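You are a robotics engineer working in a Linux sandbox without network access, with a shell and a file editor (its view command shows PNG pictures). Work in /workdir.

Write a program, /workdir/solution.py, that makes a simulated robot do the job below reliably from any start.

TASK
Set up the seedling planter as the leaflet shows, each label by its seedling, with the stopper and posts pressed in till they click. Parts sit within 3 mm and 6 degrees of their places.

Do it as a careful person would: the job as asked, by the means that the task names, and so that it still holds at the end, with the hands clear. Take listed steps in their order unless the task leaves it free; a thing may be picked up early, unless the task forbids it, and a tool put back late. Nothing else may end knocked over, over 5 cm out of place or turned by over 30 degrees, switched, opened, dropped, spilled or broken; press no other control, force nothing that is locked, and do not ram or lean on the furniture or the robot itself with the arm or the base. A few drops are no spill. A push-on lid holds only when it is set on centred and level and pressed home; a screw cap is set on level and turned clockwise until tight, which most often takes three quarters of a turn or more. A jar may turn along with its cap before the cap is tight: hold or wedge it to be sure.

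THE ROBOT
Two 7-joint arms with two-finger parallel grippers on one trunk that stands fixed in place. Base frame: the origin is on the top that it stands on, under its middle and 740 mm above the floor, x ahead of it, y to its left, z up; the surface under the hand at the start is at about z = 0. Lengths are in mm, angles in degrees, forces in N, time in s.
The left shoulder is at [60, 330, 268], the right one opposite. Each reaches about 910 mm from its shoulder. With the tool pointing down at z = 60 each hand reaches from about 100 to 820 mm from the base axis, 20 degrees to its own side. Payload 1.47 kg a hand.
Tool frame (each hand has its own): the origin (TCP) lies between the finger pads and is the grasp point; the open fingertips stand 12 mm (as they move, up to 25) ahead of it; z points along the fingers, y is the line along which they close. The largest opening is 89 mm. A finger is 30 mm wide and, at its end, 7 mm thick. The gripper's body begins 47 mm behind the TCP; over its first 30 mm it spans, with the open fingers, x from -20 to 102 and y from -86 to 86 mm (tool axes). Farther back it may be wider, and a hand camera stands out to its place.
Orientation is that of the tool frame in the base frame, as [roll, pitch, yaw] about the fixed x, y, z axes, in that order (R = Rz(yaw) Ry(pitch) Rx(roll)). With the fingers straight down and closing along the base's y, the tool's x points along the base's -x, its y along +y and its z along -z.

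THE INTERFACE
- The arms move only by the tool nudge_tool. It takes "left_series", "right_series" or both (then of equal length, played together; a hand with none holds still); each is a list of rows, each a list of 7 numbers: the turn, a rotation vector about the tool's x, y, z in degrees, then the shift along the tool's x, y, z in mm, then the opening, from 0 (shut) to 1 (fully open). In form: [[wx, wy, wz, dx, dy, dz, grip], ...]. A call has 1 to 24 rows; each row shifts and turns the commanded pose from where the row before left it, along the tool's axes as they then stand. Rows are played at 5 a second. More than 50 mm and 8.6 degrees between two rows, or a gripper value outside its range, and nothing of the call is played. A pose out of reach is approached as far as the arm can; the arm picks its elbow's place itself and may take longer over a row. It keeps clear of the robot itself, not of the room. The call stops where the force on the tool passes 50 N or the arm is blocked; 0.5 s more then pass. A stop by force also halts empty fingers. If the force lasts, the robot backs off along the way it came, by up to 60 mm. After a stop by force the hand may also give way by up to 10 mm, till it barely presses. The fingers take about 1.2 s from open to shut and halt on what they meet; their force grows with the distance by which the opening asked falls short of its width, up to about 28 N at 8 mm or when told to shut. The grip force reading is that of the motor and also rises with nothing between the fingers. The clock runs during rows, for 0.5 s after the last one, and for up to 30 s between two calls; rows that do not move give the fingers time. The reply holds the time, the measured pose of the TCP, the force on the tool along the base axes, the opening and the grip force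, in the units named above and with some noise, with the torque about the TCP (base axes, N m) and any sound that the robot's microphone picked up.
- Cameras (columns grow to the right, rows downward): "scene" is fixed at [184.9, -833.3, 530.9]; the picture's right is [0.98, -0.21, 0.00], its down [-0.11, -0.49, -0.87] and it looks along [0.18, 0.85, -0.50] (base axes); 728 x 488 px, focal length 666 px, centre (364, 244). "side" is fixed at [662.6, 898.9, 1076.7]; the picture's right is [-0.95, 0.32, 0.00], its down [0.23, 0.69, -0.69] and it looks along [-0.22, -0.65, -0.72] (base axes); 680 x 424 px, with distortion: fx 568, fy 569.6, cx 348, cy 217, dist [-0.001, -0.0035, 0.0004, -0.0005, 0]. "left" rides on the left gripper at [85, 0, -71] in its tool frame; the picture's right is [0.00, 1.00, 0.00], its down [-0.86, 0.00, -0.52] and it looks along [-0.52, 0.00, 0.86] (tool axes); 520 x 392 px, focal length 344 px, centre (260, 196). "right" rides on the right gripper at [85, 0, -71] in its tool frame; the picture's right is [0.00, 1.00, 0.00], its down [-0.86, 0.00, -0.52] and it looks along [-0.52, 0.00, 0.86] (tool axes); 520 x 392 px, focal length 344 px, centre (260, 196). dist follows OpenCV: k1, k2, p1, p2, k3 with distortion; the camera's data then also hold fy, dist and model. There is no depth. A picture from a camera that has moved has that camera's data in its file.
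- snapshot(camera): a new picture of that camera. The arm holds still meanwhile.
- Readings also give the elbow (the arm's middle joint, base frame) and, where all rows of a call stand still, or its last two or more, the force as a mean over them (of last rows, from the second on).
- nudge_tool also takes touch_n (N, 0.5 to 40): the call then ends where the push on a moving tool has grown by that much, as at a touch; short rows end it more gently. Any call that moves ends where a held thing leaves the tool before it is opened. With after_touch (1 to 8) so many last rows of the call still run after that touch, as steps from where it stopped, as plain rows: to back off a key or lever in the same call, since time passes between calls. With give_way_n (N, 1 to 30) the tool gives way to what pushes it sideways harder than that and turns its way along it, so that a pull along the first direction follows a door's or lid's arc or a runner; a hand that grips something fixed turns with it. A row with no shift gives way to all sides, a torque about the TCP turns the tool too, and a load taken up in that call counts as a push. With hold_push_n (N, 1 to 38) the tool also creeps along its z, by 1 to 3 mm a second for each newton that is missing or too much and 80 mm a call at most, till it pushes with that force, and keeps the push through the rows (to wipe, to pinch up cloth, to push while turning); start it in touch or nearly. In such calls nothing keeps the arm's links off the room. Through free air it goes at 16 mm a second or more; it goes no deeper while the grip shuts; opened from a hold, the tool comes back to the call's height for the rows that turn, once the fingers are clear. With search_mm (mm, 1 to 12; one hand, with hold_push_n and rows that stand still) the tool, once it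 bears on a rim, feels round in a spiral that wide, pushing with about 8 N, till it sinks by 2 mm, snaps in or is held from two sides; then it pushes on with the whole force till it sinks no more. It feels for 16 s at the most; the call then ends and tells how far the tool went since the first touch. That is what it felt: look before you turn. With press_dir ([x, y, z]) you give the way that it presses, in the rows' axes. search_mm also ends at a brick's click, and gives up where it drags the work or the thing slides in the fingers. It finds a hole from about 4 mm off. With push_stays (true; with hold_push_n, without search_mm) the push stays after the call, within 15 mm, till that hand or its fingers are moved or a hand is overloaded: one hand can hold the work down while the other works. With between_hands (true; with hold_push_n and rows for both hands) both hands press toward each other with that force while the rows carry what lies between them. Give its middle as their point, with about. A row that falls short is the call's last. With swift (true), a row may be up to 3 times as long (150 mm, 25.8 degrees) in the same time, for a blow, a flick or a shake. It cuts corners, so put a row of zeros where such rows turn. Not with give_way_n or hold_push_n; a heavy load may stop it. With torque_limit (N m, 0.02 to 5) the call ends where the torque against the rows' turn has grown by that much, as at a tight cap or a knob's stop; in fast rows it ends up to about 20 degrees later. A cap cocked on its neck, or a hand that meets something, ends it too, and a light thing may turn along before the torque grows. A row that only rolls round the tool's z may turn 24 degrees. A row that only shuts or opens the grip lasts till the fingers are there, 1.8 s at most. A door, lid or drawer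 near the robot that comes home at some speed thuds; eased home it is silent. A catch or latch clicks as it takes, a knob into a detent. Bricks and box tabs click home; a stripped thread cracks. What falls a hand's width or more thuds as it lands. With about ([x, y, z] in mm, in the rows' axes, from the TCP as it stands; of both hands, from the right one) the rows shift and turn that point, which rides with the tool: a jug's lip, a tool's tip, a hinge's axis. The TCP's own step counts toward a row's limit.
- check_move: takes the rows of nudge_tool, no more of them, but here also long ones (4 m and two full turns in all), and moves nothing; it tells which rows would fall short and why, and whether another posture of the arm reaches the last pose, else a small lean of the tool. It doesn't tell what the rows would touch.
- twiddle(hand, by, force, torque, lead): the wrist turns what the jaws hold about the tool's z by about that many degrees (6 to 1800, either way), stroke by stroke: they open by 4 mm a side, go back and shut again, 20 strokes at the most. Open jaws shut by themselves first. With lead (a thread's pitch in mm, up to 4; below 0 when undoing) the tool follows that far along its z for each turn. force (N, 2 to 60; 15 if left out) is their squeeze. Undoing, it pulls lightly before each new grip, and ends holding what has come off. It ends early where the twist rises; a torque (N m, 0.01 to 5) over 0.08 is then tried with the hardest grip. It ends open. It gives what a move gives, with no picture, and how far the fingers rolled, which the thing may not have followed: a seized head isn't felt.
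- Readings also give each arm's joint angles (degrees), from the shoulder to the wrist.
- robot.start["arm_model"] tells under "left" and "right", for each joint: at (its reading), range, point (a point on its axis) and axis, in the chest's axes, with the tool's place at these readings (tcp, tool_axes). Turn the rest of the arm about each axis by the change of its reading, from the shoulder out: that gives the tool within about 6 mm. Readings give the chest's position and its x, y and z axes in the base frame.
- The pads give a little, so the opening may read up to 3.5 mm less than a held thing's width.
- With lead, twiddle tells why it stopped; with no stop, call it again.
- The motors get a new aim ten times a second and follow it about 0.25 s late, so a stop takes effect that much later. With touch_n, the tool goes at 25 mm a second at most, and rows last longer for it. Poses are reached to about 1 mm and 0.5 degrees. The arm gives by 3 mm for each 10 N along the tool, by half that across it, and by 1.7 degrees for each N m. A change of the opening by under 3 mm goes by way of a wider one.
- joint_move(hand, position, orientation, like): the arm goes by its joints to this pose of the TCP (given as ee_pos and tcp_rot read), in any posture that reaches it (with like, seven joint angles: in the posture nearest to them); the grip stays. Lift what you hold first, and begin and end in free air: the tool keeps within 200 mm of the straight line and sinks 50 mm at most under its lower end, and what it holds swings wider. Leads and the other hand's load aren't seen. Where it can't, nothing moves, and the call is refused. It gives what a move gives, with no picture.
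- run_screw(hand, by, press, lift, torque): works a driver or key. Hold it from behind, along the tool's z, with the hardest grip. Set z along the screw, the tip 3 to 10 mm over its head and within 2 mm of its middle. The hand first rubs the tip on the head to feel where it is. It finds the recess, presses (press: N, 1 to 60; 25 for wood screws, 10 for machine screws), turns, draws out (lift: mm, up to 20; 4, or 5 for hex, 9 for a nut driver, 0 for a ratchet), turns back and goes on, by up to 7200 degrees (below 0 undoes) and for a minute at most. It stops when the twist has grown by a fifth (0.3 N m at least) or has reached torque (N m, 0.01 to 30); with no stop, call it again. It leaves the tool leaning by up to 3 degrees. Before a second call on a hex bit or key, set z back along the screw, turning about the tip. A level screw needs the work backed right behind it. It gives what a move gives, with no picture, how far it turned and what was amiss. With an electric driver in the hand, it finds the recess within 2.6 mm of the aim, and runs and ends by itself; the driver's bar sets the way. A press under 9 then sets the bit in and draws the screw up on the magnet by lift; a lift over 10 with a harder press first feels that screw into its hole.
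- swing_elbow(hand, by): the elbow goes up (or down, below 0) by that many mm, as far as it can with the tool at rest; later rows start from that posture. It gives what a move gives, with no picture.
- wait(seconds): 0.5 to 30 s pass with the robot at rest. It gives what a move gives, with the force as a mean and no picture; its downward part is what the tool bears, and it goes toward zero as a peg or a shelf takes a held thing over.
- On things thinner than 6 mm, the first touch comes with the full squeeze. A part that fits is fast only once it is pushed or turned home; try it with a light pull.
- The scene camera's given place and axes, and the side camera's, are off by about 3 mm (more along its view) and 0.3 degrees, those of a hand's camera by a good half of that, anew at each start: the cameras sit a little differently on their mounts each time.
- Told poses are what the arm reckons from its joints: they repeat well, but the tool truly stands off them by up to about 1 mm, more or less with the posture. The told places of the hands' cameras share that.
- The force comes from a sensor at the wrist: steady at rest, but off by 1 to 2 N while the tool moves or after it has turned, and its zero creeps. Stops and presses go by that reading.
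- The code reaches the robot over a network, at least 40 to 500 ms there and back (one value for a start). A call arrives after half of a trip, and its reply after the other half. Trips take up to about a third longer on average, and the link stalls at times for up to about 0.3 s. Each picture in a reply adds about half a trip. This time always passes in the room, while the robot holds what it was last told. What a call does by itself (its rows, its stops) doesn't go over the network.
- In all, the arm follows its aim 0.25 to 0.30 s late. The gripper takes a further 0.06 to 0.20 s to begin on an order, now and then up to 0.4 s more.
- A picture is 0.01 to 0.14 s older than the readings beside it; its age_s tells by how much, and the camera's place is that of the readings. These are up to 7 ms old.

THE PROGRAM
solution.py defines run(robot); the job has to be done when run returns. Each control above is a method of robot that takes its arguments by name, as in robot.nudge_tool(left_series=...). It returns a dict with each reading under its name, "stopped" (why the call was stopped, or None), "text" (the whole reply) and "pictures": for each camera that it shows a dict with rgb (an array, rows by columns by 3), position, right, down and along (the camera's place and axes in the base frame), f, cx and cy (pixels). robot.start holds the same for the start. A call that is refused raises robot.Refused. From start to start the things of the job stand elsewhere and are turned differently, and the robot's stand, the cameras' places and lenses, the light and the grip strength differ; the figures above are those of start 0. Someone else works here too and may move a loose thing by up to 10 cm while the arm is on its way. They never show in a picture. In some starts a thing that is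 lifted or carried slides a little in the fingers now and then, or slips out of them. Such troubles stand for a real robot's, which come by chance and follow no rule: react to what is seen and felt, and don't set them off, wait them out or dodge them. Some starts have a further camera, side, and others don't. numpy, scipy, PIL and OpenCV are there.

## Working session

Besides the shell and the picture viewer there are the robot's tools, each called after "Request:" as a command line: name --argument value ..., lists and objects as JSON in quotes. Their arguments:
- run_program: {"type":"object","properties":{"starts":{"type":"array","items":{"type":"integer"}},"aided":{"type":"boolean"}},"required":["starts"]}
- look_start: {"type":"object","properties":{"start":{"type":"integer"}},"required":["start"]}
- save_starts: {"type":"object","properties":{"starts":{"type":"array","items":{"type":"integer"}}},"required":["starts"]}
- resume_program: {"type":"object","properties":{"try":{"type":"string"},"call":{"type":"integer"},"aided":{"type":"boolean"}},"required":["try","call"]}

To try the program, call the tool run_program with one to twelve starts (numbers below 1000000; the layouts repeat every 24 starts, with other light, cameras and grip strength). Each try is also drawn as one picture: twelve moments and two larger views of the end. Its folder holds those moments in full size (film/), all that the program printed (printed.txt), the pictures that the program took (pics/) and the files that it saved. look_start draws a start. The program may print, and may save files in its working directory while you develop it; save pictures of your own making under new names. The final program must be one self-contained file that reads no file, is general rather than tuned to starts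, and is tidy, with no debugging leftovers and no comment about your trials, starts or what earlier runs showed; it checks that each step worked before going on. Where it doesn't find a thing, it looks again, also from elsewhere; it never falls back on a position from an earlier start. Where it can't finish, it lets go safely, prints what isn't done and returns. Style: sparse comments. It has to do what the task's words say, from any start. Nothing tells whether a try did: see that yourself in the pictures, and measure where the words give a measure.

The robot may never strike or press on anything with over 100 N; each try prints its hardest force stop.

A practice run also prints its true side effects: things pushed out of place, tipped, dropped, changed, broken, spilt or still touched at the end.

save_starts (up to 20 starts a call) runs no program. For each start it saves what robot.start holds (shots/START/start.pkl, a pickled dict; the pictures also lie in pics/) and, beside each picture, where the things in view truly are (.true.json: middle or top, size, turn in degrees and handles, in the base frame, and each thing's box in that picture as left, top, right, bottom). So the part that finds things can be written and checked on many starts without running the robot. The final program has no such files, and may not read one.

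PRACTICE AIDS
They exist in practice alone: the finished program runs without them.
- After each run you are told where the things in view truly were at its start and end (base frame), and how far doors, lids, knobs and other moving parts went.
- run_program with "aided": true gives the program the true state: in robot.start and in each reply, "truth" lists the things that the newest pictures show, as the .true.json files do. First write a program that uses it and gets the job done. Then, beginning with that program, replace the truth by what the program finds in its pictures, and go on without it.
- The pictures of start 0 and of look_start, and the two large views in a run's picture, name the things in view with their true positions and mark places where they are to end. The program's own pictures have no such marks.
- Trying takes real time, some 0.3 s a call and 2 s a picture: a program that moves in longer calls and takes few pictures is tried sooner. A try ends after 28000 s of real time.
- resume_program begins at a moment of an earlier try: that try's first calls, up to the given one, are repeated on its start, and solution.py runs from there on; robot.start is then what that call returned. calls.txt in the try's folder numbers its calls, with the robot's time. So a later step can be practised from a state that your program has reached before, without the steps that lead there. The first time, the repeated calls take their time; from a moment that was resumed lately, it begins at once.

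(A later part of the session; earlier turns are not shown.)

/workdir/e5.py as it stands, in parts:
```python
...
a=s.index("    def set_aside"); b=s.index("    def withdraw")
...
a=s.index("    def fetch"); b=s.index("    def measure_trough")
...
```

View /workdir/runs/020_start141/film/11_636s.png

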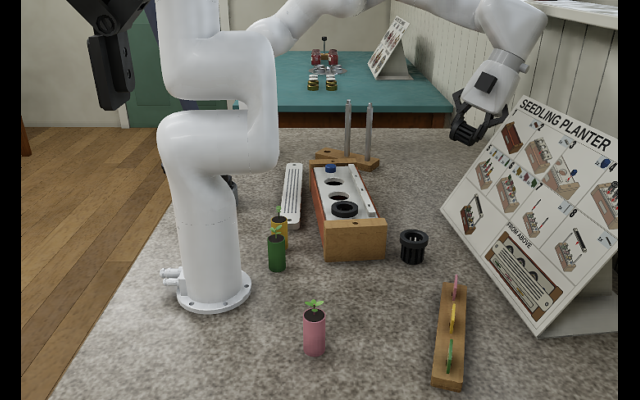

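```bash
cd /workdir && cat src/60_planning.py src/80_job.py
```

```text
# ---------------------------------------------------------------- choosing hands, grips and places

CARRYING_HEIGHT, STAND_OFF = 110, 80
MEETING_PLACES = np.array([(420, 0, 230), (450, 0, 330), (400, -120, 330), (400, 120, 330), (480, 0, 430)])
Stance = collections.namedtuple("Stance", "cost hand grip tool lift joints room")


def looking_at(point, distance, yaw, pitch):
    pose = pointing_down([0, 0, 0], yaw, pitch)
    return shift(*(point - apply(pose @ CAMERA_MOUNT, [0, 0, distance]))) @ pose


def cheapest(choices):
    return min(filter(None, choices), key=lambda choice: choice[0], default=None)


def stance_at(hand, kind, pose, grip, solids, leans=(0,)):
    """The way to hold a part at a pose, and to come down on it, that leaves the most room; None if there is none."""
    arm = hand.arm
    pivots = [(lean, shift(0, -np.sign(lean) * grip.width / 2, -fingertip(grip.width))) for lean in leans]
    tools = np.array([pose @ turn(z=angle) @ grip.tool @ inverse(pivot) @ turn(x=lean) @ pivot
                      for angle in kind.turns for lean, pivot in pivots])
    balls = hand_balls(grip.width + 8)
    lowest = (tools[:, 2, :3] @ balls[:, :3].T - balls[:, 3]).min(1) + tools[:, 2, 3]
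    tools, lowest = (part[(tools[:, 2, 2] < -0.68) & (lowest > 0.2)] for part in (tools, lowest))
    if not len(tools):
        return None
    ways = UP - tools[:, 2:3, 1] * tools[:, :3, 1]
    height = max(kind.depth + 50, CARRYING_HEIGHT + kind.radius / 6 - apply(pose, kind.points)[:, 2].min())
    lifts = nudged(np.c_[height * ways / ways[:, 2:], 0 * ways])
    path = np.array([tools + (lifts @ tools - tools) * share for share in (0, 0.1, 0.25, 0.5, 0.75, 1)])
    centres, radii = balls[:, :3] @ np.swapaxes(path[..., :3, :3], -1, -2) + path[..., None, :3, 3], balls[:, 3]
    tall = [solid for solid in solids if solid.corners()[:, 2].max() > lowest.min()]
    fingers = clearance(centres[:, :, radii == 0], 0, tall).min(0)
    sight = np.linspace((lifts @ tools @ CAMERA_MOUNT)[:, :3, 3], tools[:, :3, 3] - 15 * UP, 12, axis=1)
    awkward = (20 / (abs(fingers) + 0.5) + 2 * (clearance(sight, 0, tall) < 5)
               + 60 * abs(tools[:, 2, 1]) + 20 * (1 + tools[:, 2, 2]))
    if not (fingers > 1).any():
        return None
    which, swivels = grid(np.flatnonzero(fingers > 1), (0, -35, 35, -70, 70)).astype(int).T
    tools, lifts = tools[which], lifts[which]
    above, reached = arm.postures(lifts @ tools, swivels)
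    down, arrived = arm.reach(tools, above)
    centres, radii = hand.outline(np.linspace(down, above, 4), grip.width + 10)
    bulk = clearance(centres[:, :, radii > 0], radii[radii > 0], [TABLE, *solids]).min(0)
    itself = hand.self_clearance(centres[::3], radii, hand.other.outline(hand.other.parked, FULL_GAP)).min(0)
    stretch = length((lifts @ tools)[:, :3, 3] - 250 * tools[:, :3, 2] - arm.shoulder)
    cost = (awkward[which] + 60 / (abs(bulk) + 2) + 120 / (abs(itself) + 2) + 30 / (abs(arm.slack(down)) + 1)
            + abs(swivels) / 40 + (above[:, 6] / 150) ** 2 + (stretch - 560).clip(0) / 40 + reluctance(hand, above))
    cost[~(reached & arrived & (bulk > 3) & (itself > 5) & (arm.slack(down) > 3))] = np.inf
    best = cost.argmin()
    if np.isinf(cost[best]):
        return None
    room = min(fingers[which[best]], bulk[best])
    return Stance(cost[best] + grip.cost / 2, hand, grip, tools[best], lifts[best], above[best], room)


def reluctance(hand, postures):
    """A cost for postures like those that the robot has refused."""
    places = hand.arm.pose(postures)[..., :3, 3]
    return sum(100 * (abs(postures - joints).max(-1) < 25)
               + 30 * (length(places - place_of(hand.arm.pose(joints))) < 70) for joints in hand.refused)


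def plan_carry(hands, kind, pose, goal, solids):
    """The stances for taking and for setting a part, of different hands where one cannot do both; or None."""
    plan, leans = None, (0, -10, 10) if kind in WIDE else (0,)
    for grip, hand in itertools.product(kind.grips, hands):
        if not plan or plan[0] > 6 + grip.cost:
            take = stance_at(hand, kind, pose, grip, solids, leans)
            leave = take and stance_at(hand, kind, goal, grip, solids)
            plan = cheapest([plan, leave and (take.cost + leave.cost, take, leave)])
    for hand in hands if not plan or plan[0] > 40 else ():
        take = cheapest(stance_at(hand, kind, pose, grip, solids, leans) for grip in kind.handles)
        leave = take and cheapest(stance_at(hand.other, kind, goal, grip, solids) for grip in kind.grips)
        plan = cheapest([plan, leave and (take.cost + leave.cost + 20, take, leave)])
    return plan and plan[1:]


def plan_rescue(hands, kind, pose, solids):
    """A stance that only gets a part out of a tight spot; or None."""
    return cheapest(stance_at(hand, kind, pose, grip, solids, (0,) if kind.round else (0, -12, 12))
                    for grip, hand in itertools.product(kind.holds, hands))


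def plan_drag(hands, thing, solids, footprints):
    """A stance with the shut fingertips on top of a part, or None, and the way that leads the part into the open."""
    points = apply(thing.pose, thing.kind.points)
    sky = apply(thing.pose, thing.kind.middle) + 300 * UP
    top = sky - UP * min(solid.met_at(sky - UP, sky) for solid in thing.solids())
    tools = [upright(*top, yaw) @ grip.tool for yaw in range(0, 360, 30) for grip in grips_from_above(0, 0)]
    stance = cheapest(stance_at(hand, thing.kind, thing.pose, Grip(inverse(thing.pose) @ tool, 0, 0), solids)
                      for tool, hand in itertools.product(tools, hands))
    ways = np.array([apply(turn(z=yaw), [35, 0, 0]) for yaw in range(0, 360, 15)])
    return stance, ways[sum(clearance(points + share * ways[:, None], 0, footprints) for share in (0.3, 1)).argmax()]


def clear_places(hand, solids, footprints):
    """Poses on the table for what a hand holds, each with its stance and how far it has to drop; the best first."""
    thing, kind = hand.held, hand.held.kind
    grip = Grip(inverse(thing.local), hand.width, 0)
    spots = grid(range(200, 561, 40), range(-480, 481, 40), [0], range(0, 360, 45))
    toppling = turn(x=215) @ thing.local
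    attitudes = [*(turn(x=tilt) for tilt in kind.rests), toppling if hand.width < 5 else thing.taken_from]
    for drop, attitude in itertools.product((1, 8, 20), attitudes):
        poses = [upright(*spot) for spot in spots] @ kind.resting(attitude)
        room = clearance(np.array([apply(pose, kind.points) for pose in poses]), 0, footprints)
        cost = length(spots[:, :2] - [400, 60 * hand.side]) / 8 - room
        for _ in range(10):
            i = cost.argmin()
            cost += 25 * (length(spots[:, :2] - spots[i, :2]) < 100) + 100 * (length(spots - spots[i]) < 60)
            stance = room[i] > 5 and stance_at(hand, kind, shift(z=drop) @ poses[i], grip, solids)
            if stance:
                yield poses[i], stance, drop


def plan_meeting(giver, thing, grips, solids):
    """Where the giver should offer what it holds, the taker's tool against that, and both arms' postures."""
    taker, kind, choices = giver.other, thing.kind, []
    takings = np.array([turn(z=angle) @ grip.tool for grip in grips for angle in kind.turns if angle % 90 == 0])
    for place, rise, spin in itertools.product(MEETING_PLACES, (90, 65, 40), range(0, 360, 45)):
        offered = shift(*place * [1, giver.side, 1]) @ turn(x=rise * giver.side) @ turn(z=spin)
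        giving = offered @ inverse(thing.local)
        own = giver.posture_for(giving, solids)
        if own is None or giving[2, 2] > 0.27:
            continue
        theirs, their_radii = giver.outline(own, giver.opening + 10)
        waiting, reached = taker.arm.postures(offered @ takings @ shift(z=-STAND_OFF), np.zeros(len(takings)))
        closed, arrived = taker.arm.reach(offered @ takings, waiting)
        centres, radii = taker.outline(closed, grips[0].width + 16)
        girths = radii[:, None] + their_radii
        apart = (length(centres[:, :, None] - theirs) - girths)[:, girths > 0].min(1)
        room = np.minimum(clearance(*taker.outline(waiting, FULL_GAP), solids + STAND), apart)
        reached &= arrived & (taker.arm.slack(closed) > 4) & ((offered @ takings)[:, 2, 2] < 0.27)
        for i in np.flatnonzero(reached & (room > 10)):
            cost = 300 / room[i] + place[2] / 50 + strain(giver, own) + strain(taker, waiting[i])
            choices.append((cost, giving, own, takings[i], waiting[i]))
    if not choices:
        raise NoWay("the hands cannot meet")
    return cheapest(choices)[1:]


def strain(hand, joints):
    bent = 60 / hand.arm.slack(joints) + max(joints[3] - 125, 0) / 2 + abs(joints[4:]).sum() / 100
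    return bent + 10 * max(hand.arm.pose(joints)[2, 2], 0) + reluctance(hand, joints)


def vantages(hand, points, distance, pitch, solids):
    """Poses and postures that show the points best, each from another side."""
    screens, choices = finger_solids(hand.opening), []
    if hand.held:
        screens += [solid.at(hand.held.local) for solid in hand.held.kind.solids]
    for yaw, aside in itertools.product(range(0, 360, 30), (0, -130, 130) if hand.held else (0,)):
        pose = looking_at(points.mean(0), distance, yaw, pitch) @ shift(y=aside)
        joints = hand.posture_for(pose, solids)
        if joints is not None:
            local = apply(inverse(pose @ CAMERA_MOUNT), points)
            seen = (abs(local[:, :2]) < local[:, 2:] * [0.72, 0.54]).all(1)
            for solid in [*(screen.at(pose) for screen in screens), *STAND, *hand.arm.column]:
                seen &= ~solid.hides(points, place_of(pose @ CAMERA_MOUNT))
            choices.append((abs(joints - hand.joints).max() / 2000 - seen.mean(), yaw, pose, joints))
    while choices:
        _, yaw, pose, joints = cheapest(choices)
        yield pose, joints
        choices = [choice for choice in choices if abs(wrap(choice[1] - yaw)) > 80]
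# ---------------------------------------------------------------- the job

def pecks(kind, lap):
    """Sideways offsets, in the seat's axes, at which to try a wide part; wider with each lap."""
    radius = 1.1 * (1 + (lap - 1) % 3)
    around = [(-1.4 * radius, 0), (1.4 * radius, 0), (0, -radius), (0, radius)]
    return [(0, 0), *(around if lap and kind in WIDE else ())]


class Job:
    def __init__(self, robot):
        self.body = Body(robot)
        self.hands = self.body.hands
        self.scene = Scene(self.hands)
        self.done = set()

    def left_to_do(self):
        return [part for part in self.scene.parts if part not in self.done or part.host is not part.base]

    def work(self):
        scene = self.scene
        for hand in self.hands:
            hand.glide(shift(z=max(380 - hand.aim[2, 3], 0)) @ hand.aim, 45)
        self.withdraw()
        scene.survey()
        for _ in range(2 * len(scene.parts)):
            if not self.left_to_do():
                scene.review(scene.others(), scene.look_over(apply(scene.parts[0].pose, TROUGH.points), 450))
            if not self.left_to_do():
                return
            part = self.left_to_do()[0]
            self.install(part)
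            self.done.add(part)
            print(f"The {part.name} is in place.")

    def install(self, thing):
        clicks, laps, lost = self.body.clicks, itertools.count(), []
        for _ in range(14):
            try:
                for hand in self.hands:
                    self.rise(hand)
                while lost:
                    self.scene.seek(lost[-1])
                    lost.pop()
                if thing.host is thing.base and (thing.kind not in CLICKING or self.body.clicks > clicks):
                    return
                if thing.host not in self.hands:
                    self.fetch(thing)
                self.put(thing, next(laps))
            except Trouble as trouble:
                print(f"Setting the {thing.name}: {trouble}.")
                if isinstance(trouble, Lost) and trouble.thing not in lost:
                    lost.append(trouble.thing)
        raise Hopeless(f"the {thing.name} could not be set")

    def rise(self, hand):
        """Lifts a hand straight up till it is free to travel."""
        for _ in range(8):
            if clearance(*hand.outline(hand.joints), self.scene.obstacles()) > 12:
                break
            hand.glide(shift(z=30) @ hand.aim, 8)

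    def fetch(self, thing):
        solids = self.scene.solids(thing)
        plan = plan_carry(self.hands, thing.kind, thing.pose, thing.goal, solids)
        take, leave = plan or (plan_rescue(self.hands, thing.kind, thing.pose, solids), None)
        if not take:
            raise Lost(self.draw_out(thing), "was drawn out of a tight spot")
        if leave and thing.kind in WIDE:
            self.measure_trough(leave.hand, thing.base)
        self.take(thing, take)
        if not leave or (leave.hand is not take.hand and not self.hand_over(thing, leave.grip)):
            raise Lost(self.set_aside(take.hand), "was laid down for a better grip")

    def measure_trough(self, hand, trough):
        """Looks at the trough from its sides, as a wide part hides it from above."""
        ends = apply(trough.pose, grid(ENDS, (-50, 0, 50), [76]))
        self.scene.measure(trough, self.scene.look_at(hand, ends, 380, 0, 2))

    def take(self, thing, stance):
        hand, scene, width = stance.hand, self.scene, stance.grip.width
        grip, way = inverse(thing.pose) @ stance.tool, unit(place_of(stance.lift))
        by_the_edges = thing.kind is LABEL and width > 10
        hand.set_gap(width + 2 * np.clip(stance.room / 2 + 2, 3, 5 if by_the_edges else 9))
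        scene.go(hand, stance.lift @ stance.tool, stance.joints)
        for height in (35, 0):
            before = thing.pose
            scene.measure(thing, [scene.look(hand)])
            if thing.kind.round:
                thing.pose = thing.pose @ turn(z=yaw_of(inverse(thing.pose) @ before))
            tool = thing.pose @ grip
            if length(place_of(tool - stance.tool)) > 4 + stance.room / 2:
                raise Trouble("it has shifted")
            if height:
                hand.move(shift(*(height + 30) * way) @ tool, 20)
                hand.move(shift(*height * way) @ tool, 5, touch_n=5)
        near = shift(*18 * way)
        aim = inverse(near) @ hand.settle(near @ tool, -way) if stance.room < 4 or thing.kind is BAR else tool
        hand.move(near @ aim, 5, touch_n=5)
        hand.glide(shift(*-3 * by_the_edges * way) @ aim, 2 if by_the_edges else 4, touch_n=3)
        if place_of(hand.pose - tool) @ way > 4:
            raise Lost(thing, "is out of the fingers' reach")
        thing.taken_from = thing.pose
        thing.pose = shift(*tool[:3, 1] * (place_of(hand.pose - tool) @ tool[:3, 1])) @ thing.pose
        hand.grasp(thing, width)
        hand.move(shift(*20 * way) @ hand.aim, 4)
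        hand.move(stance.lift @ tool, 15)

    def hand_over(self, thing, grip):
        """Passes a part to the other hand, which takes it by its top; returns whether it did."""
        giver, taker, scene = thing.host, thing.host.other, self.scene
        scene.look(giver)
        taker.set_gap(grip.width + 16)
        for _ in range(4):
            with contextlib.suppress(NoWay):
                giving, giver_joints, tool, taker_joints = plan_meeting(giver, thing, [grip], scene.obstacles())
                scene.go(giver, giving, giver_joints)
                taker.travel(thing.pose @ tool @ shift(z=-STAND_OFF), scene.obstacles(), taker_joints)
                break
        else:
            return False
        fingers = [finger.at(giver.pose) for finger in finger_solids(giver.opening)]
        try:
            for distance, spread in ((40, 2), (0, 1)):
                if distance:
                    scene.look(giver)
                fit = fit_edges(thing.kind, thing.pose, [taker.look()], [spread] * 3 + [spread / 2] * 3, fingers)
                if fit.share > 0.4:
                    thing.pose = fit.pose
                taker.move(thing.pose @ tool @ shift(z=-distance), 5, touch_n=5)
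            taker.grasp(thing, grip.width)
            giver.let_go()
            giver.glide(giver.aim @ shift(z=-40), 10)
        except Trouble:
            if thing.host not in self.hands:
                raise
        finally:
            taker.glide(taker.aim @ shift(z=-STAND_OFF - thing.kind.height / 2 - 20), 10)
        thing.host.other.park(scene.obstacles())
        return thing.host is taker

    def put(self, thing, lap):
        hand, scene, kind = thing.host, self.scene, thing.kind
        if lap and kind in WIDE:
            self.measure_trough(hand, thing.base)
        stance = stance_at(hand, kind, thing.goal, Grip(inverse(thing.local), hand.width, 0), scene.solids())
        if not stance or lap % 4 == 3:
            raise Lost(self.set_aside(hand), "was laid down for a better grip")
        spin = turn(z=15 * round(yaw_of(inverse(thing.goal) @ stance.tool @ thing.local) / 15))
        scene.go(hand, stance.lift @ stance.tool, stance.joints)
        scene.measure(thing.base, [scene.look(hand)])
        change = thing.goal @ spin @ inverse(thing.local) - stance.tool
        if length(apply(change, [(0, 0, 0), (0, 0, -80)])).max() > max(stance.room, 12):
            raise Trouble("it or its place has shifted")
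        clicks = self.body.clicks
        if not any(self.lower(hand, thing.goal @ spin, offset) for offset in pecks(kind, lap)):
            hand.move(shift(z=40) @ hand.aim, 10)
            raise Trouble("it does not go in")
        for force in (10, 16) if kind in CLICKING else ():
            if self.body.clicks == clicks:
                hand.press(force)
        hand.let_go()
        hand.move(stance.lift @ hand.aim, 12)
        if kind in CLICKING and self.body.clicks == clicks:
            self.press_home(hand, thing)
        self.check(hand, thing)
        if kind is POST and thing.fallen and self.body.clicks == clicks:
            thing.host, thing.local = None, thing.goal @ shift(z=kind.height) @ turn(x=180)
            raise Trouble("it does not click this way up")

    def lower(self, hand, goal, offset):
        """Lowers the held part into its seat; returns whether it is in, or caught in it, and lifts it off if not."""
        thing, kind, clicks = hand.held, hand.held.kind, self.body.clicks
        tool, entry = shift(*goal[:3, :2] @ offset) @ goal @ inverse(thing.local), shift(z=kind.depth + 3)
        if hand.aim[2, 3] > (entry @ tool)[2, 3] + 20:
            hand.move(shift(z=20) @ entry @ tool, 15)
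        hand.glide(shift(z=-6) @ inverse(entry) @ hand.settle(entry @ tool), 2.5, touch_n=4)
        if self.body.clicks > clicks or (kind not in CLICKING and -3.5 < hand.pose[2, 3] - tool[2, 3] < 2):
            return True
        self.scene.look(hand)
        if self.ease_in(hand, goal):
            return True
        lifted = shift(z=(entry @ goal)[2, 3] + 10 - thing.pose[2, 3]) @ hand.aim
        if hand.glide(lifted, 2, touch_n=5 if kind in WIDE else 2):
            return True
        self.scene.look(hand)
        return False

    def ease_in(self, hand, goal):
        """Feels for the hole with a part that has stopped short of its seat; returns whether it is in."""
        thing, kind = hand.held, hand.held.kind
        deep_enough = max(5, kind.depth / 4, thing.pose[2, 3] - goal[2, 3] - 0.45 * kind.depth)
        for manner in ({"force": 3, "search_mm": 4}, {"force": 7}, None):
            *aside, high = place_of(thing.pose - goal)
            if length(aside) > 6 or not -3.5 < high < (5 if kind in WIDE else kind.depth + 6):
                return False
            if high < 3 or kind in WIDE or not manner:
                return high < deep_enough
            hand.press(**manner)
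            hand.glide(shift(z=goal[2, 3] - thing.pose[2, 3] - 3) @ hand.aim, 2.5, touch_n=3)

    def press_home(self, hand, thing):
        """Presses on top of a part with the shut fingertips."""
        above = hand.aim
        top = pointing_down(apply(thing.goal, UP * thing.kind.height), yaw_of(above)) @ shift(z=-fingertip(0))
        hand.set_gap(0)
        hand.move(shift(z=10) @ top, 10)
        hand.glide(shift(z=-6) @ top, 2, touch_n=4)
        if abs(hand.pose[2, 3] - top[2, 3] - 1) < 5:
            hand.press(30)
        hand.move(above, 10)

    def check(self, hand, thing):
        """Looks whether a part that was let go sits in its seat."""
        scene, views = self.scene, [self.scene.look(hand)]
        thing.pose = thing.goal
        with contextlib.suppress(Lost):
            scene.measure(thing.base, [] if thing.kind in WIDE else views)
        fit = fit_edges(thing.kind, thing.goal, views, (0.8, 0.8, 3, 1.5, 1.5, 1), scene.solids(thing), thing.goal)
        thing.pose = fit.pose
        if fit.share < 0.45 or not thing.is_seated():
            raise Lost(thing, "does not look seated")
        thing.host, thing.local = thing.base, thing.seat
        if thing.kind is LABEL and thing.fallen:
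            scene.seek(thing)

    def set_aside(self, hand):
        """Lays what a hand holds on a clear part of the table, if it can where it is easy to take, and returns it."""
        thing, scene = hand.held, self.scene
        places = list(itertools.islice(clear_places(hand, scene.solids(), scene.footprints()), 10))
        if not places:
            raise Trouble(f"there is no room to put the {thing.name} down")
        handy = (place for place in places if plan_carry(self.hands, thing.kind, place[0], thing.goal, scene.solids()))
        _, stance, drop = next(handy, places[0])
        scene.go(hand, stance.lift @ stance.tool, stance.joints)
        hand.glide(shift(z=-drop - 3) @ stance.tool, 4, touch_n=3)
        hand.let_go()
        hand.move(stance.lift @ hand.aim, 8)
        return thing

    def draw_out(self, thing):
        """Slides a part that the fingers cannot get round toward open table, with the shut fingertips on its top."""
        stance, way = plan_drag(self.hands, thing, self.scene.solids(thing), self.scene.footprints(thing))
        if not stance:
            raise Hopeless(f"no hand has room to take the {thing.name}")
        hand = stance.hand
        hand.set_gap(0)
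        self.scene.go(hand, stance.lift @ stance.tool, stance.joints)
        hand.glide(shift(z=-6) @ stance.tool, 4, touch_n=3)
        if abs(hand.pose[2, 3] - stance.tool[2, 3]) < 12:
            hand.glide(shift(*way) @ hand.aim, 3, hold_push_n=5, press_dir=hand.downward)
        hand.move(stance.lift @ hand.aim, 10)
        return thing

    def withdraw(self):
        for hand in sorted(self.hands, key=lambda hand: -hand.side * hand.pose[1, 3]):
            with contextlib.suppress(Trouble):
                self.rise(hand)
                if hand.held:
                    self.set_aside(hand)
            with contextlib.suppress(Trouble):
                hand.park(self.scene.obstacles())


def run(robot):
    job = Job(robot)
    try:
        job.work()
    except Exception as trouble:
        print(f"Stopping: {trouble}.")
    job.withdraw()
    missing = ", ".join(part.name for part in job.left_to_do())
    print(f"Not done: {missing}." if missing else "The planter is set up.")
```

```bash
cd /workdir && ls shots | head -50; ls shots/0 shots/0/pics; cat rp.py
```

```text
0
1
10
11
12
13
14
15
16
17
18
19
2
20
21
22
23
3
4
5
6
7
8
9
shots/0:
pics
start.pkl

shots/0/pics:
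000_left.json
000_left.png
000_left.true.json
000_right.json
000_right.png
000_right.true.json
000_scene.json
000_scene.png
000_scene.true.json
000_side.json
000_side.png
000_side.true.json
from data import *
import glob,json,lib
def unpack(S): return [Solid(*s) for s in S]
FIX=Thing('f',Kind([WALL]+[s for y in(330,-330) for s in(cylinder(66,0,12,60,y),cylinder(50,0,268,60,y),block(25,25,0,50,-15,y))],[]),'white'); FIX.local=np.eye(4)
class Run:
    def __init__(s,name):
        s.dir=glob.glob(f'/workdir/runs/*{name}')[-1] if '_' in name else sorted(glob.glob(f'/workdir/runs/*start{name}'))[-1]; s.log=pickle.load(open(s.dir+'/log.pkl','rb')); s.fits=s.log['fits']
        s.files=[f for f in sorted(glob.glob(s.dir+'/pics/*.png'),key=lambda f:int(f.split('/')[-1].split('_')[0])) if '/000_' not in f]
    def view(s,n,screens=None):
        m=s.log['views'][n]; f=s.files[n-1]; pic=json.load(open(f[:-3]+'json')); pic['rgb']=cv2.imread(f)[:,:,::-1]
        c=Camera(); c.mount,c.tint=m['mount'],m['tint']; v=View(pic,m['tool'],c,m.get('gap',88)); v.tool=m['tool']; v.n=n; v.truth=m.get('truth')
        if screens is not None: v.screens=unpack(screens)
        return v
    def views(s,i): F=s.fits[i]; return [s.view(n,sc) for n,sc in zip(F['views'],F['screens'])]
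    def args(s,i): F=s.fits[i]; return [getattr(lib,F['kind']),F['pose'],s.views(i),F['spread'],unpack(F['solids']),F['frame']]
    def sargs(s,i):
        F=s.fits[i]; O=[]
        for k,c,p in F['others']: O.append(Thing(k,getattr(lib,k),c)); O[-1].local=p
        if F['who']=='search_fallen': O.append(FIX)
        return [Thing('x',getattr(lib,F['kind']),F['colour']),s.views(i),F['area'],O,*F.get('more',[])]
    def show(s,i,size=400,**k):
        F=s.fits[i]; p=F['out'][1] if F['who'].startswith('search') else F['out'][0]
        return [draw(v,getattr(lib,F['kind']),p,unpack(F.get('solids',[])),size,**k) for v in s.views(i)[:3]]
```

```bash
cd /workdir && cat t_routes.py; cat t_plan.py; cat src/70_scene.py
```

```text
from t_plan import *
import lib
def tryr(h,j,O):
    t=time.time(); A=lib.SIDESTEPS; lib.SIDESTEPS=A[:1]; r=next(h.routes(j,O),None); lib.SIDESTEPS=A
    if r is not None:
        z=max(h.arm.pose(s)[2,3] for s in r); return '.' if z<400 or not h.held else '^' if z<450 else 'H'
    r=next(h.routes(j,O),None)
    return 'a' if r is not None else 'X(%.0f)'%(time.time()-t)
for s in range(int(sys.argv[1]),24,2):
    b=body(s); things=true_things(tab.truth(s)); out=[]; t0=time.time(); last={h:h.parked for h in b.hands}
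    for th,host,seat in true_steps(things):
        sol=[x for t in things if t is not th for x in t.solids()]; O=[TABLE.at(shift(z=90))]+sol; w=th.name.split()[-1][:2]+':'
        for h in b.hands:
            p=plan_carry([h],th.kind,th.pose,host.pose@seat,sol)
            if not p or p[1].hand is not h: continue
            b.reading[h.other.name+'_joint angles']=h.other.parked; b.reading[h.name+'_opening']=p[0].grip.width+18; w+=h.name[0]
            for j in (h.parked,last[h]): b.reading[h.name+'_joint angles']=j; w+=tryr(h,p[0].joints,O+th.solids())
            c=Thing('x',th.kind,''); c.local=inverse(p[0].tool)@th.pose; h.held=c; b.reading[h.name+'_joint angles']=p[0].joints; b.reading[h.name+'_opening']=p[0].grip.width
            w+=tryr(h,p[1].joints,O); h.held=None; last[h]=p[1].joints; b.reading[h.name+'_joint angles']=p[1].joints; w+=tryr(h,h.parked,O)+'%.0f'%(p[0].cost+p[1].cost)
        if set(w[3:])&set('aXH^'): out.append(w)
        th.host=host; th.local=seat
    print(s,' '.join(out),round(time.time()-t0),flush=True)
from lib import *
exec(open('dev_truth.py').read())
import pickle,tab,time,sys,types
def body(s): return Body(types.SimpleNamespace(start=pickle.load(open(f'shots/{s}/start.pkl','rb'))))
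if __name__=='__main__':
 for s in range(int(sys.argv[1]),24,2):
    b=body(s); things=true_things(tab.truth(s)); out=[]; t0=time.time()
    for th,host,seat in true_steps(things):
        sol=[x for t in things if t is not th for x in t.solids()]
        p=plan_carry(b.hands,th.kind,th.pose,host.pose@seat,sol)
        out.append(th.name.split()[-1][:2]+':'+(p[0].hand.name[0]+(p[1].hand.name[0] if p[0].hand is not p[1].hand else '')+f"{p[0].cost+p[1].cost:.0f}"+(f"/{p[1].grip.cost:.0f}" if p[1].grip.cost else '') if p[1] else 'NONE'))
        th.host=host; th.local=seat
    print(s,' '.join(out),round(time.time()-t0),flush=True)
# ---------------------------------------------------------------- keeping track of the table

WHOLE_TABLE, FAR_SIDE = ((-150, -850), (850, 850)), ((350, -850), (950, 850))
SWEEP = [(300, 640, 80, 31), (430, 430, 0, 31), (330, 150, -10, 0), (330, 130, -90, 31),
         (370, 170, -150, 0), (400, 400, -100, -10), (380, 380, 120, -10)]
SEARCH_SPOTS = grid((180, 470), (-480, -170, 170, 480), [0])
TOP_OF_PLANTER = 242


class Scene:
    def __init__(self, hands):
        self.hands = hands
        trough = Thing("trough", TROUGH, "clay")
        deck = Thing("deck", DECK, "white", trough, shift(z=58))
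        stopper = Thing("stopper", STOPPER, "blue", deck, shift(114, 12, 1))
        cups = [Thing("net cup", CUP, "black", deck, shift(x, 12, -30)) for x in BEDS.values()]
        seedlings = [Thing(f"{plant} seedling", SEEDLING, plant, cup, shift(z=4)) for plant, cup in zip(BEDS, cups)]
        self.labels = [Thing(f"{plant} label", LABEL, plant, deck, shift(x, -38, 11)) for plant, x in BEDS.items()]
        self.posts = [Thing("post", POST, "metal", trough, shift(x, 0, 64)) for x in ENDS]
        bar = Thing("light bar", BAR, "white", trough, shift(z=223.5))
        self.parts = [deck, stopper, *cups, *seedlings, *self.labels, *self.posts, bar]
        holders = Thing("label holder", LABEL_HOLDER, "wood"), Thing("post holder", POST_HOLDER, "wood")
        self.standing = [Thing("leaflet", LEAFLET, "white"), trough, deck, bar, *holders, stopper, *cups, *seedlings]
        self.fixtures = Thing("wall and arms", Kind([WALL, *hands[0].arm.column, *hands[1].arm.column], []), "white")
        self.fixtures.local = np.eye(4)

    def others(self, *but):
        return [thing for thing in self.standing + self.posts + self.labels
                if thing.local is not None and thing not in but and thing.host not in self.hands]

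    def solids(self, *but):
        return solids_of(self.others(*but))

    def footprints(self, *but):
        """What takes up room on the table."""
        trough = self.parts[0].base
        return self.solids(*but) + self.fixtures.solids() + STAND + [solid.at(trough.pose) for solid in TROUGH.body]

    def obstacles(self):
        """What a travelling arm keeps clear of; low things may have been moved anywhere."""
        all_known = all(thing.local is not None for thing in self.standing)
        return [TABLE.at(shift(z=CARRYING_HEIGHT - 20 if all_known else 190)), *self.solids()]

    def go(self, hand, pose, joints=None):
        hand.other.park(self.obstacles())
        hand.travel(pose, self.obstacles(), joints)

    def look(self, hand):
        view = hand.look()
        if hand.held:
            self.measure_load(hand, view)
            view.screens += hand.held.solids()
        return view

    def look_at(self, hand, points, distance, pitch, count):
        views = []
        hand.other.park(self.obstacles())
        for pose, joints in itertools.islice(vantages(hand, points, distance, pitch, self.obstacles()), count):
            with contextlib.suppress(NoWay):
                self.go(hand, pose, joints)
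                views.append(self.look(hand))
        return views

    def sweep(self, hand, lap):
        views = []
        for x, y, yaw, pitch in SWEEP:
            spot = x - 50 * lap, (y + 30 * lap) * hand.side, 0
            with contextlib.suppress(NoWay):
                self.go(hand, looking_at(spot, 520, (yaw + 35 * lap) * hand.side, pitch))
                views.append(self.look(hand))
        return views

    def survey(self):
        for lap in range(3):
            views = []
            for hand in self.hands:
                own = self.sweep(hand, lap)
                if lap == 0:
                    hand.camera.calibrate(own, (330, 300 * hand.side))
                views += own
            for thing in self.standing:
                self.find_standing(thing, views, FAR_SIDE if thing.kind is LEAFLET else WHOLE_TABLE)
            missing = [thing.name for thing in self.standing if thing.local is None]
            if not missing:
                return
        raise Trouble("not found: " + ", ".join(missing))

    def find_standing(self, thing, views, area):
        """Looks in the views for a thing that stands on the table; returns whether it was found."""
        others = [other for other in self.others(thing) if not thing.carries(other)]
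        kind, solids = thing.kind, solids_of(others)
        score, pose = search_standing(thing, views, area, others)
        if 0.5 < score < 0.78 and thing.local is None:
            views = self.look_over(apply(pose, kind.points), 330 + 0.7 * kind.radius) + views
            score, pose = search_standing(thing, views, area, others)
        if score < 0.78:
            return False
        if kind is TROUGH:
            forward = plate_is_in_front(pose, views, solids)
            if forward is None and thing.local is None:
                return False
            if not (pose[:3, 0] @ thing.pose[:3, 0] > 0 if forward is None else forward):
                pose = pose @ turn(z=180)
        if kind is LABEL_HOLDER and pose[0, 1] < 0:
            pose = pose @ turn(z=180)
        if thing.local is None and not self.fill_holder(thing, pose, views, solids):
            return False
        thing.host, thing.local = None, pose
        return True

    def fill_holder(self, holder, pose, views, solids):
        """Finds what stands in a holder; returns whether it is all there."""
        slots = {}
        if holder.kind is LABEL_HOLDER:
            faces = {x: apply(pose, grid(x + np.arange(-14, 15, 7), [0], (25, 31, 38))) for x in (-80, 0, 80)}
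            for label in self.labels:
                share, x = max((colour_share(label.colour, face, views, solids) or 0, x) for x, face in faces.items())
                slots[label] = share, shift(x, 0, 7)
        if holder.kind is POST_HOLDER:
            for post, x in zip(self.posts, (65, 0)):
                fit = fit_edges(POST, pose @ shift(x, 0, 8), views, (1, 1, 1, 0.5, 0.5, 0.1), solids)
                slots[post] = fit.share, shift(x, 0, 8)
        if any(share < 0.25 for share, _ in slots.values()):
            return False
        for thing, (_, local) in slots.items():
            thing.host, thing.local = holder, local
        return True

    def seek(self, thing):
        """Finds a thing that was moved or fell, and whatever else has left its place near it."""
        thing.pose = shift(z=min(TOP_OF_PLANTER - thing.pose[2, 3], 0)) @ thing.pose
        last = place_of(thing.pose) * [1, 1, 0]
        for spot in [last, *sorted(SEARCH_SPOTS, key=lambda spot: length(spot - last))]:
            views = self.look_over(spot + grid((-120, 0, 120), (-120, 0, 120), [20]), 440)
            area = spot[:2] - 280, spot[:2] + 280
            self.review([other for other in self.others() if other.carries(thing)], views)
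            if views and self.find_again(thing, views, area):
                return self.review(self.others(thing), views)
        raise Hopeless(f"the {thing.name} cannot be found")

    def look_over(self, points, distance):
        """Views of the points from three sides."""
        views = []
        hands = sorted(self.hands, key=lambda hand: length(hand.arm.shoulder - points.mean(0)) + 300 * bool(hand.held))
        for farther, hand in itertools.product((0, 60, 120), hands):
            if len(views) < 2:
                if not hand.held:
                    hand.set_gap(FULL_GAP)
                views += self.look_at(hand, points, distance + farther, 0 if hand.held else 8, 3)
        return views

    def review(self, things, views):
        for thing in things:
            fit = fit_edges(thing.kind, thing.pose, views, standing_spread(thing.kind, 1), self.solids(thing))
            if fit.shown > 12 and fit.share < 0.4:
                self.find_again(thing, views, (thing.pose[:2, 3] - 220, thing.pose[:2, 3] + 220))

    def find_again(self, thing, views, area):
        """Looks for a thing in the views, then from close by; returns whether it was found."""
        if thing not in self.parts:
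            return self.find_standing(thing, views, (area[0] - 100, area[1] + 100))
        kind, others = thing.kind, [self.fixtures, *(other for other in self.others(thing) if not thing.carries(other))]
        hunches = [part.goal for part in self.parts
                   if part.kind is kind and (part is thing or part.host is not part.base)]
        hunches += [pose for pose in (thing.taken_from, thing.pose) if pose is not None]
        askew = [thing.pose @ turn(*lean) for lean in grid((-6, 0, 6), (-6, 0, 6)) if kind is POST]
        wedged = [thing.goal @ shift(z=z) for z in range(10, kind.depth, 10)]
        score, pose = search_fallen(thing, views, area, others, hunches, askew + wedged)
        if score < 0.65:
            return False
        middle = apply(pose, kind.middle)[:2]
        views = self.look_over(apply(pose, kind.points), 240 + 0.7 * kind.radius) or views
        reach = kind.radius + 20
        score, pose = search_fallen(thing, views, (middle - reach, middle + reach), others, hunches, [pose])
        if score < 0.9:
            return False
        thing.host, thing.local, thing.fallen = None, pose, True
        if thing.is_seated():
            thing.rest_on(thing.base)
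        return True

    def measure(self, thing, views):
        """Refines the pose of a thing, and of what carries it, from close by."""
        kind, solids = thing.kind, self.solids(thing)
        if thing.host and kind is not DECK:
            self.measure(thing.host, views)
            fit = fit_edges(kind, thing.pose, views, (0.5, 0.5, 0.3, 0.5, 0.5, 1), self.solids(thing))
            if fit.share > 0.4:
                thing.pose = fit.pose
            return
        for sideways in (2, 8):
            spread = standing_spread(kind, sideways)
            if thing.fallen and not thing.host:
                spread = sideways / 2, sideways / 2, 0.5, 0.5, 0.5, spread[5]
            fit = fit_edges(kind, thing.pose, views, spread, solids)
            if fit.shown < 8 and sideways == 2:
                return
            if fit.share > (0.35 if kind is POST else 0.5) and fit.found >= 6:
                base = thing.host or thing
                base.pose = fit.pose @ inverse(thing.pose) @ base.pose
                return
        raise Lost(thing)

    def measure_load(self, hand, view):
        """Finds how a part sits in the fingers, in which it may have slid or swung; a label's swing does not show."""
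        thing, kind, pads = hand.held, hand.held.kind, view.tool @ shift(z=15)
        askew = np.degrees(abs(hand.hold[1, 2]) * length(hand.hold[1, :2]))
        loose = 2, 0.6, 5, 0.5 + 0.6 * askew, 0.5 if kind is LABEL else 6, 0.4

        def fitted(spread, swing=0):
            return fit_edges(kind, pads @ turn(y=swing) @ shift(z=-15) @ hand.hold, [view], spread, self.solids(), pads)

        steady, slid = fitted((0.6, 0.6, 0.6, 0.5, 0.5, 0.4)), fitted(loose)
        if max(steady.share, slid.share) < 0.5 and kind is not LABEL:
            slid = max((fitted(loose, swing) for swing in range(-36, 37, 6)), key=lambda fit: fit.found * fit.share)
        apart = length(apply(slid.pose, kind.points) - apply(steady.pose, kind.points)).max()
        margin = 0 if apart > 2.2 else 0.1
        has_slid = slid.found >= max(steady.found * (1 + margin), 6) and slid.share > max(steady.share + margin, 0.4)
        thing.local = inverse(view.tool) @ (slid if has_slid else steady).pose
        if has_slid:
            hand.hold = thing.local
```

```bash
cd /workdir && cat > t_shelf.py <<'E'
import cv2,numpy as np,glob,os
ims=[]
for s in range(24):
    im=cv2.imread(f'shots/{s}/pics/000_scene.png'); im=cv2.resize(im,(364,244),interpolation=cv2.INTER_AREA); cv2.putText(im,str(s),(5,20),0,.7,(0,0,255),2); ims.append(im)
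cv2.imwrite('v/a.png',np.vstack([np.hstack(ims[i:i+4]) for i in range(0,24,4)]))
E
python3 t_shelf.py; ls shots/*/pics/000_side.png | tr '\n' ' '; ls runs/020_start141/pics | head -8
```

```text
shots/0/pics/000_side.png shots/1/pics/000_side.png shots/10/pics/000_side.png shots/11/pics/000_side.png shots/12/pics/000_side.png shots/13/pics/000_side.png shots/14/pics/000_side.png shots/15/pics/000_side.png shots/16/pics/000_side.png shots/17/pics/000_side.png shots/18/pics/000_side.png shots/19/pics/000_side.png shots/2/pics/000_side.png shots/20/pics/000_side.png shots/21/pics/000_side.png shots/22/pics/000_side.png shots/23/pics/000_side.png shots/3/pics/000_side.png shots/4/pics/000_side.png shots/5/pics/000_side.png shots/6/pics/000_side.png shots/7/pics/000_side.png shots/8/pics/000_side.png shots/9/pics/000_side.png 000_left.json
000_left.png
000_right.json
000_right.png
000_scene.json
000_scene.png
000_side.json
000_side.png
```

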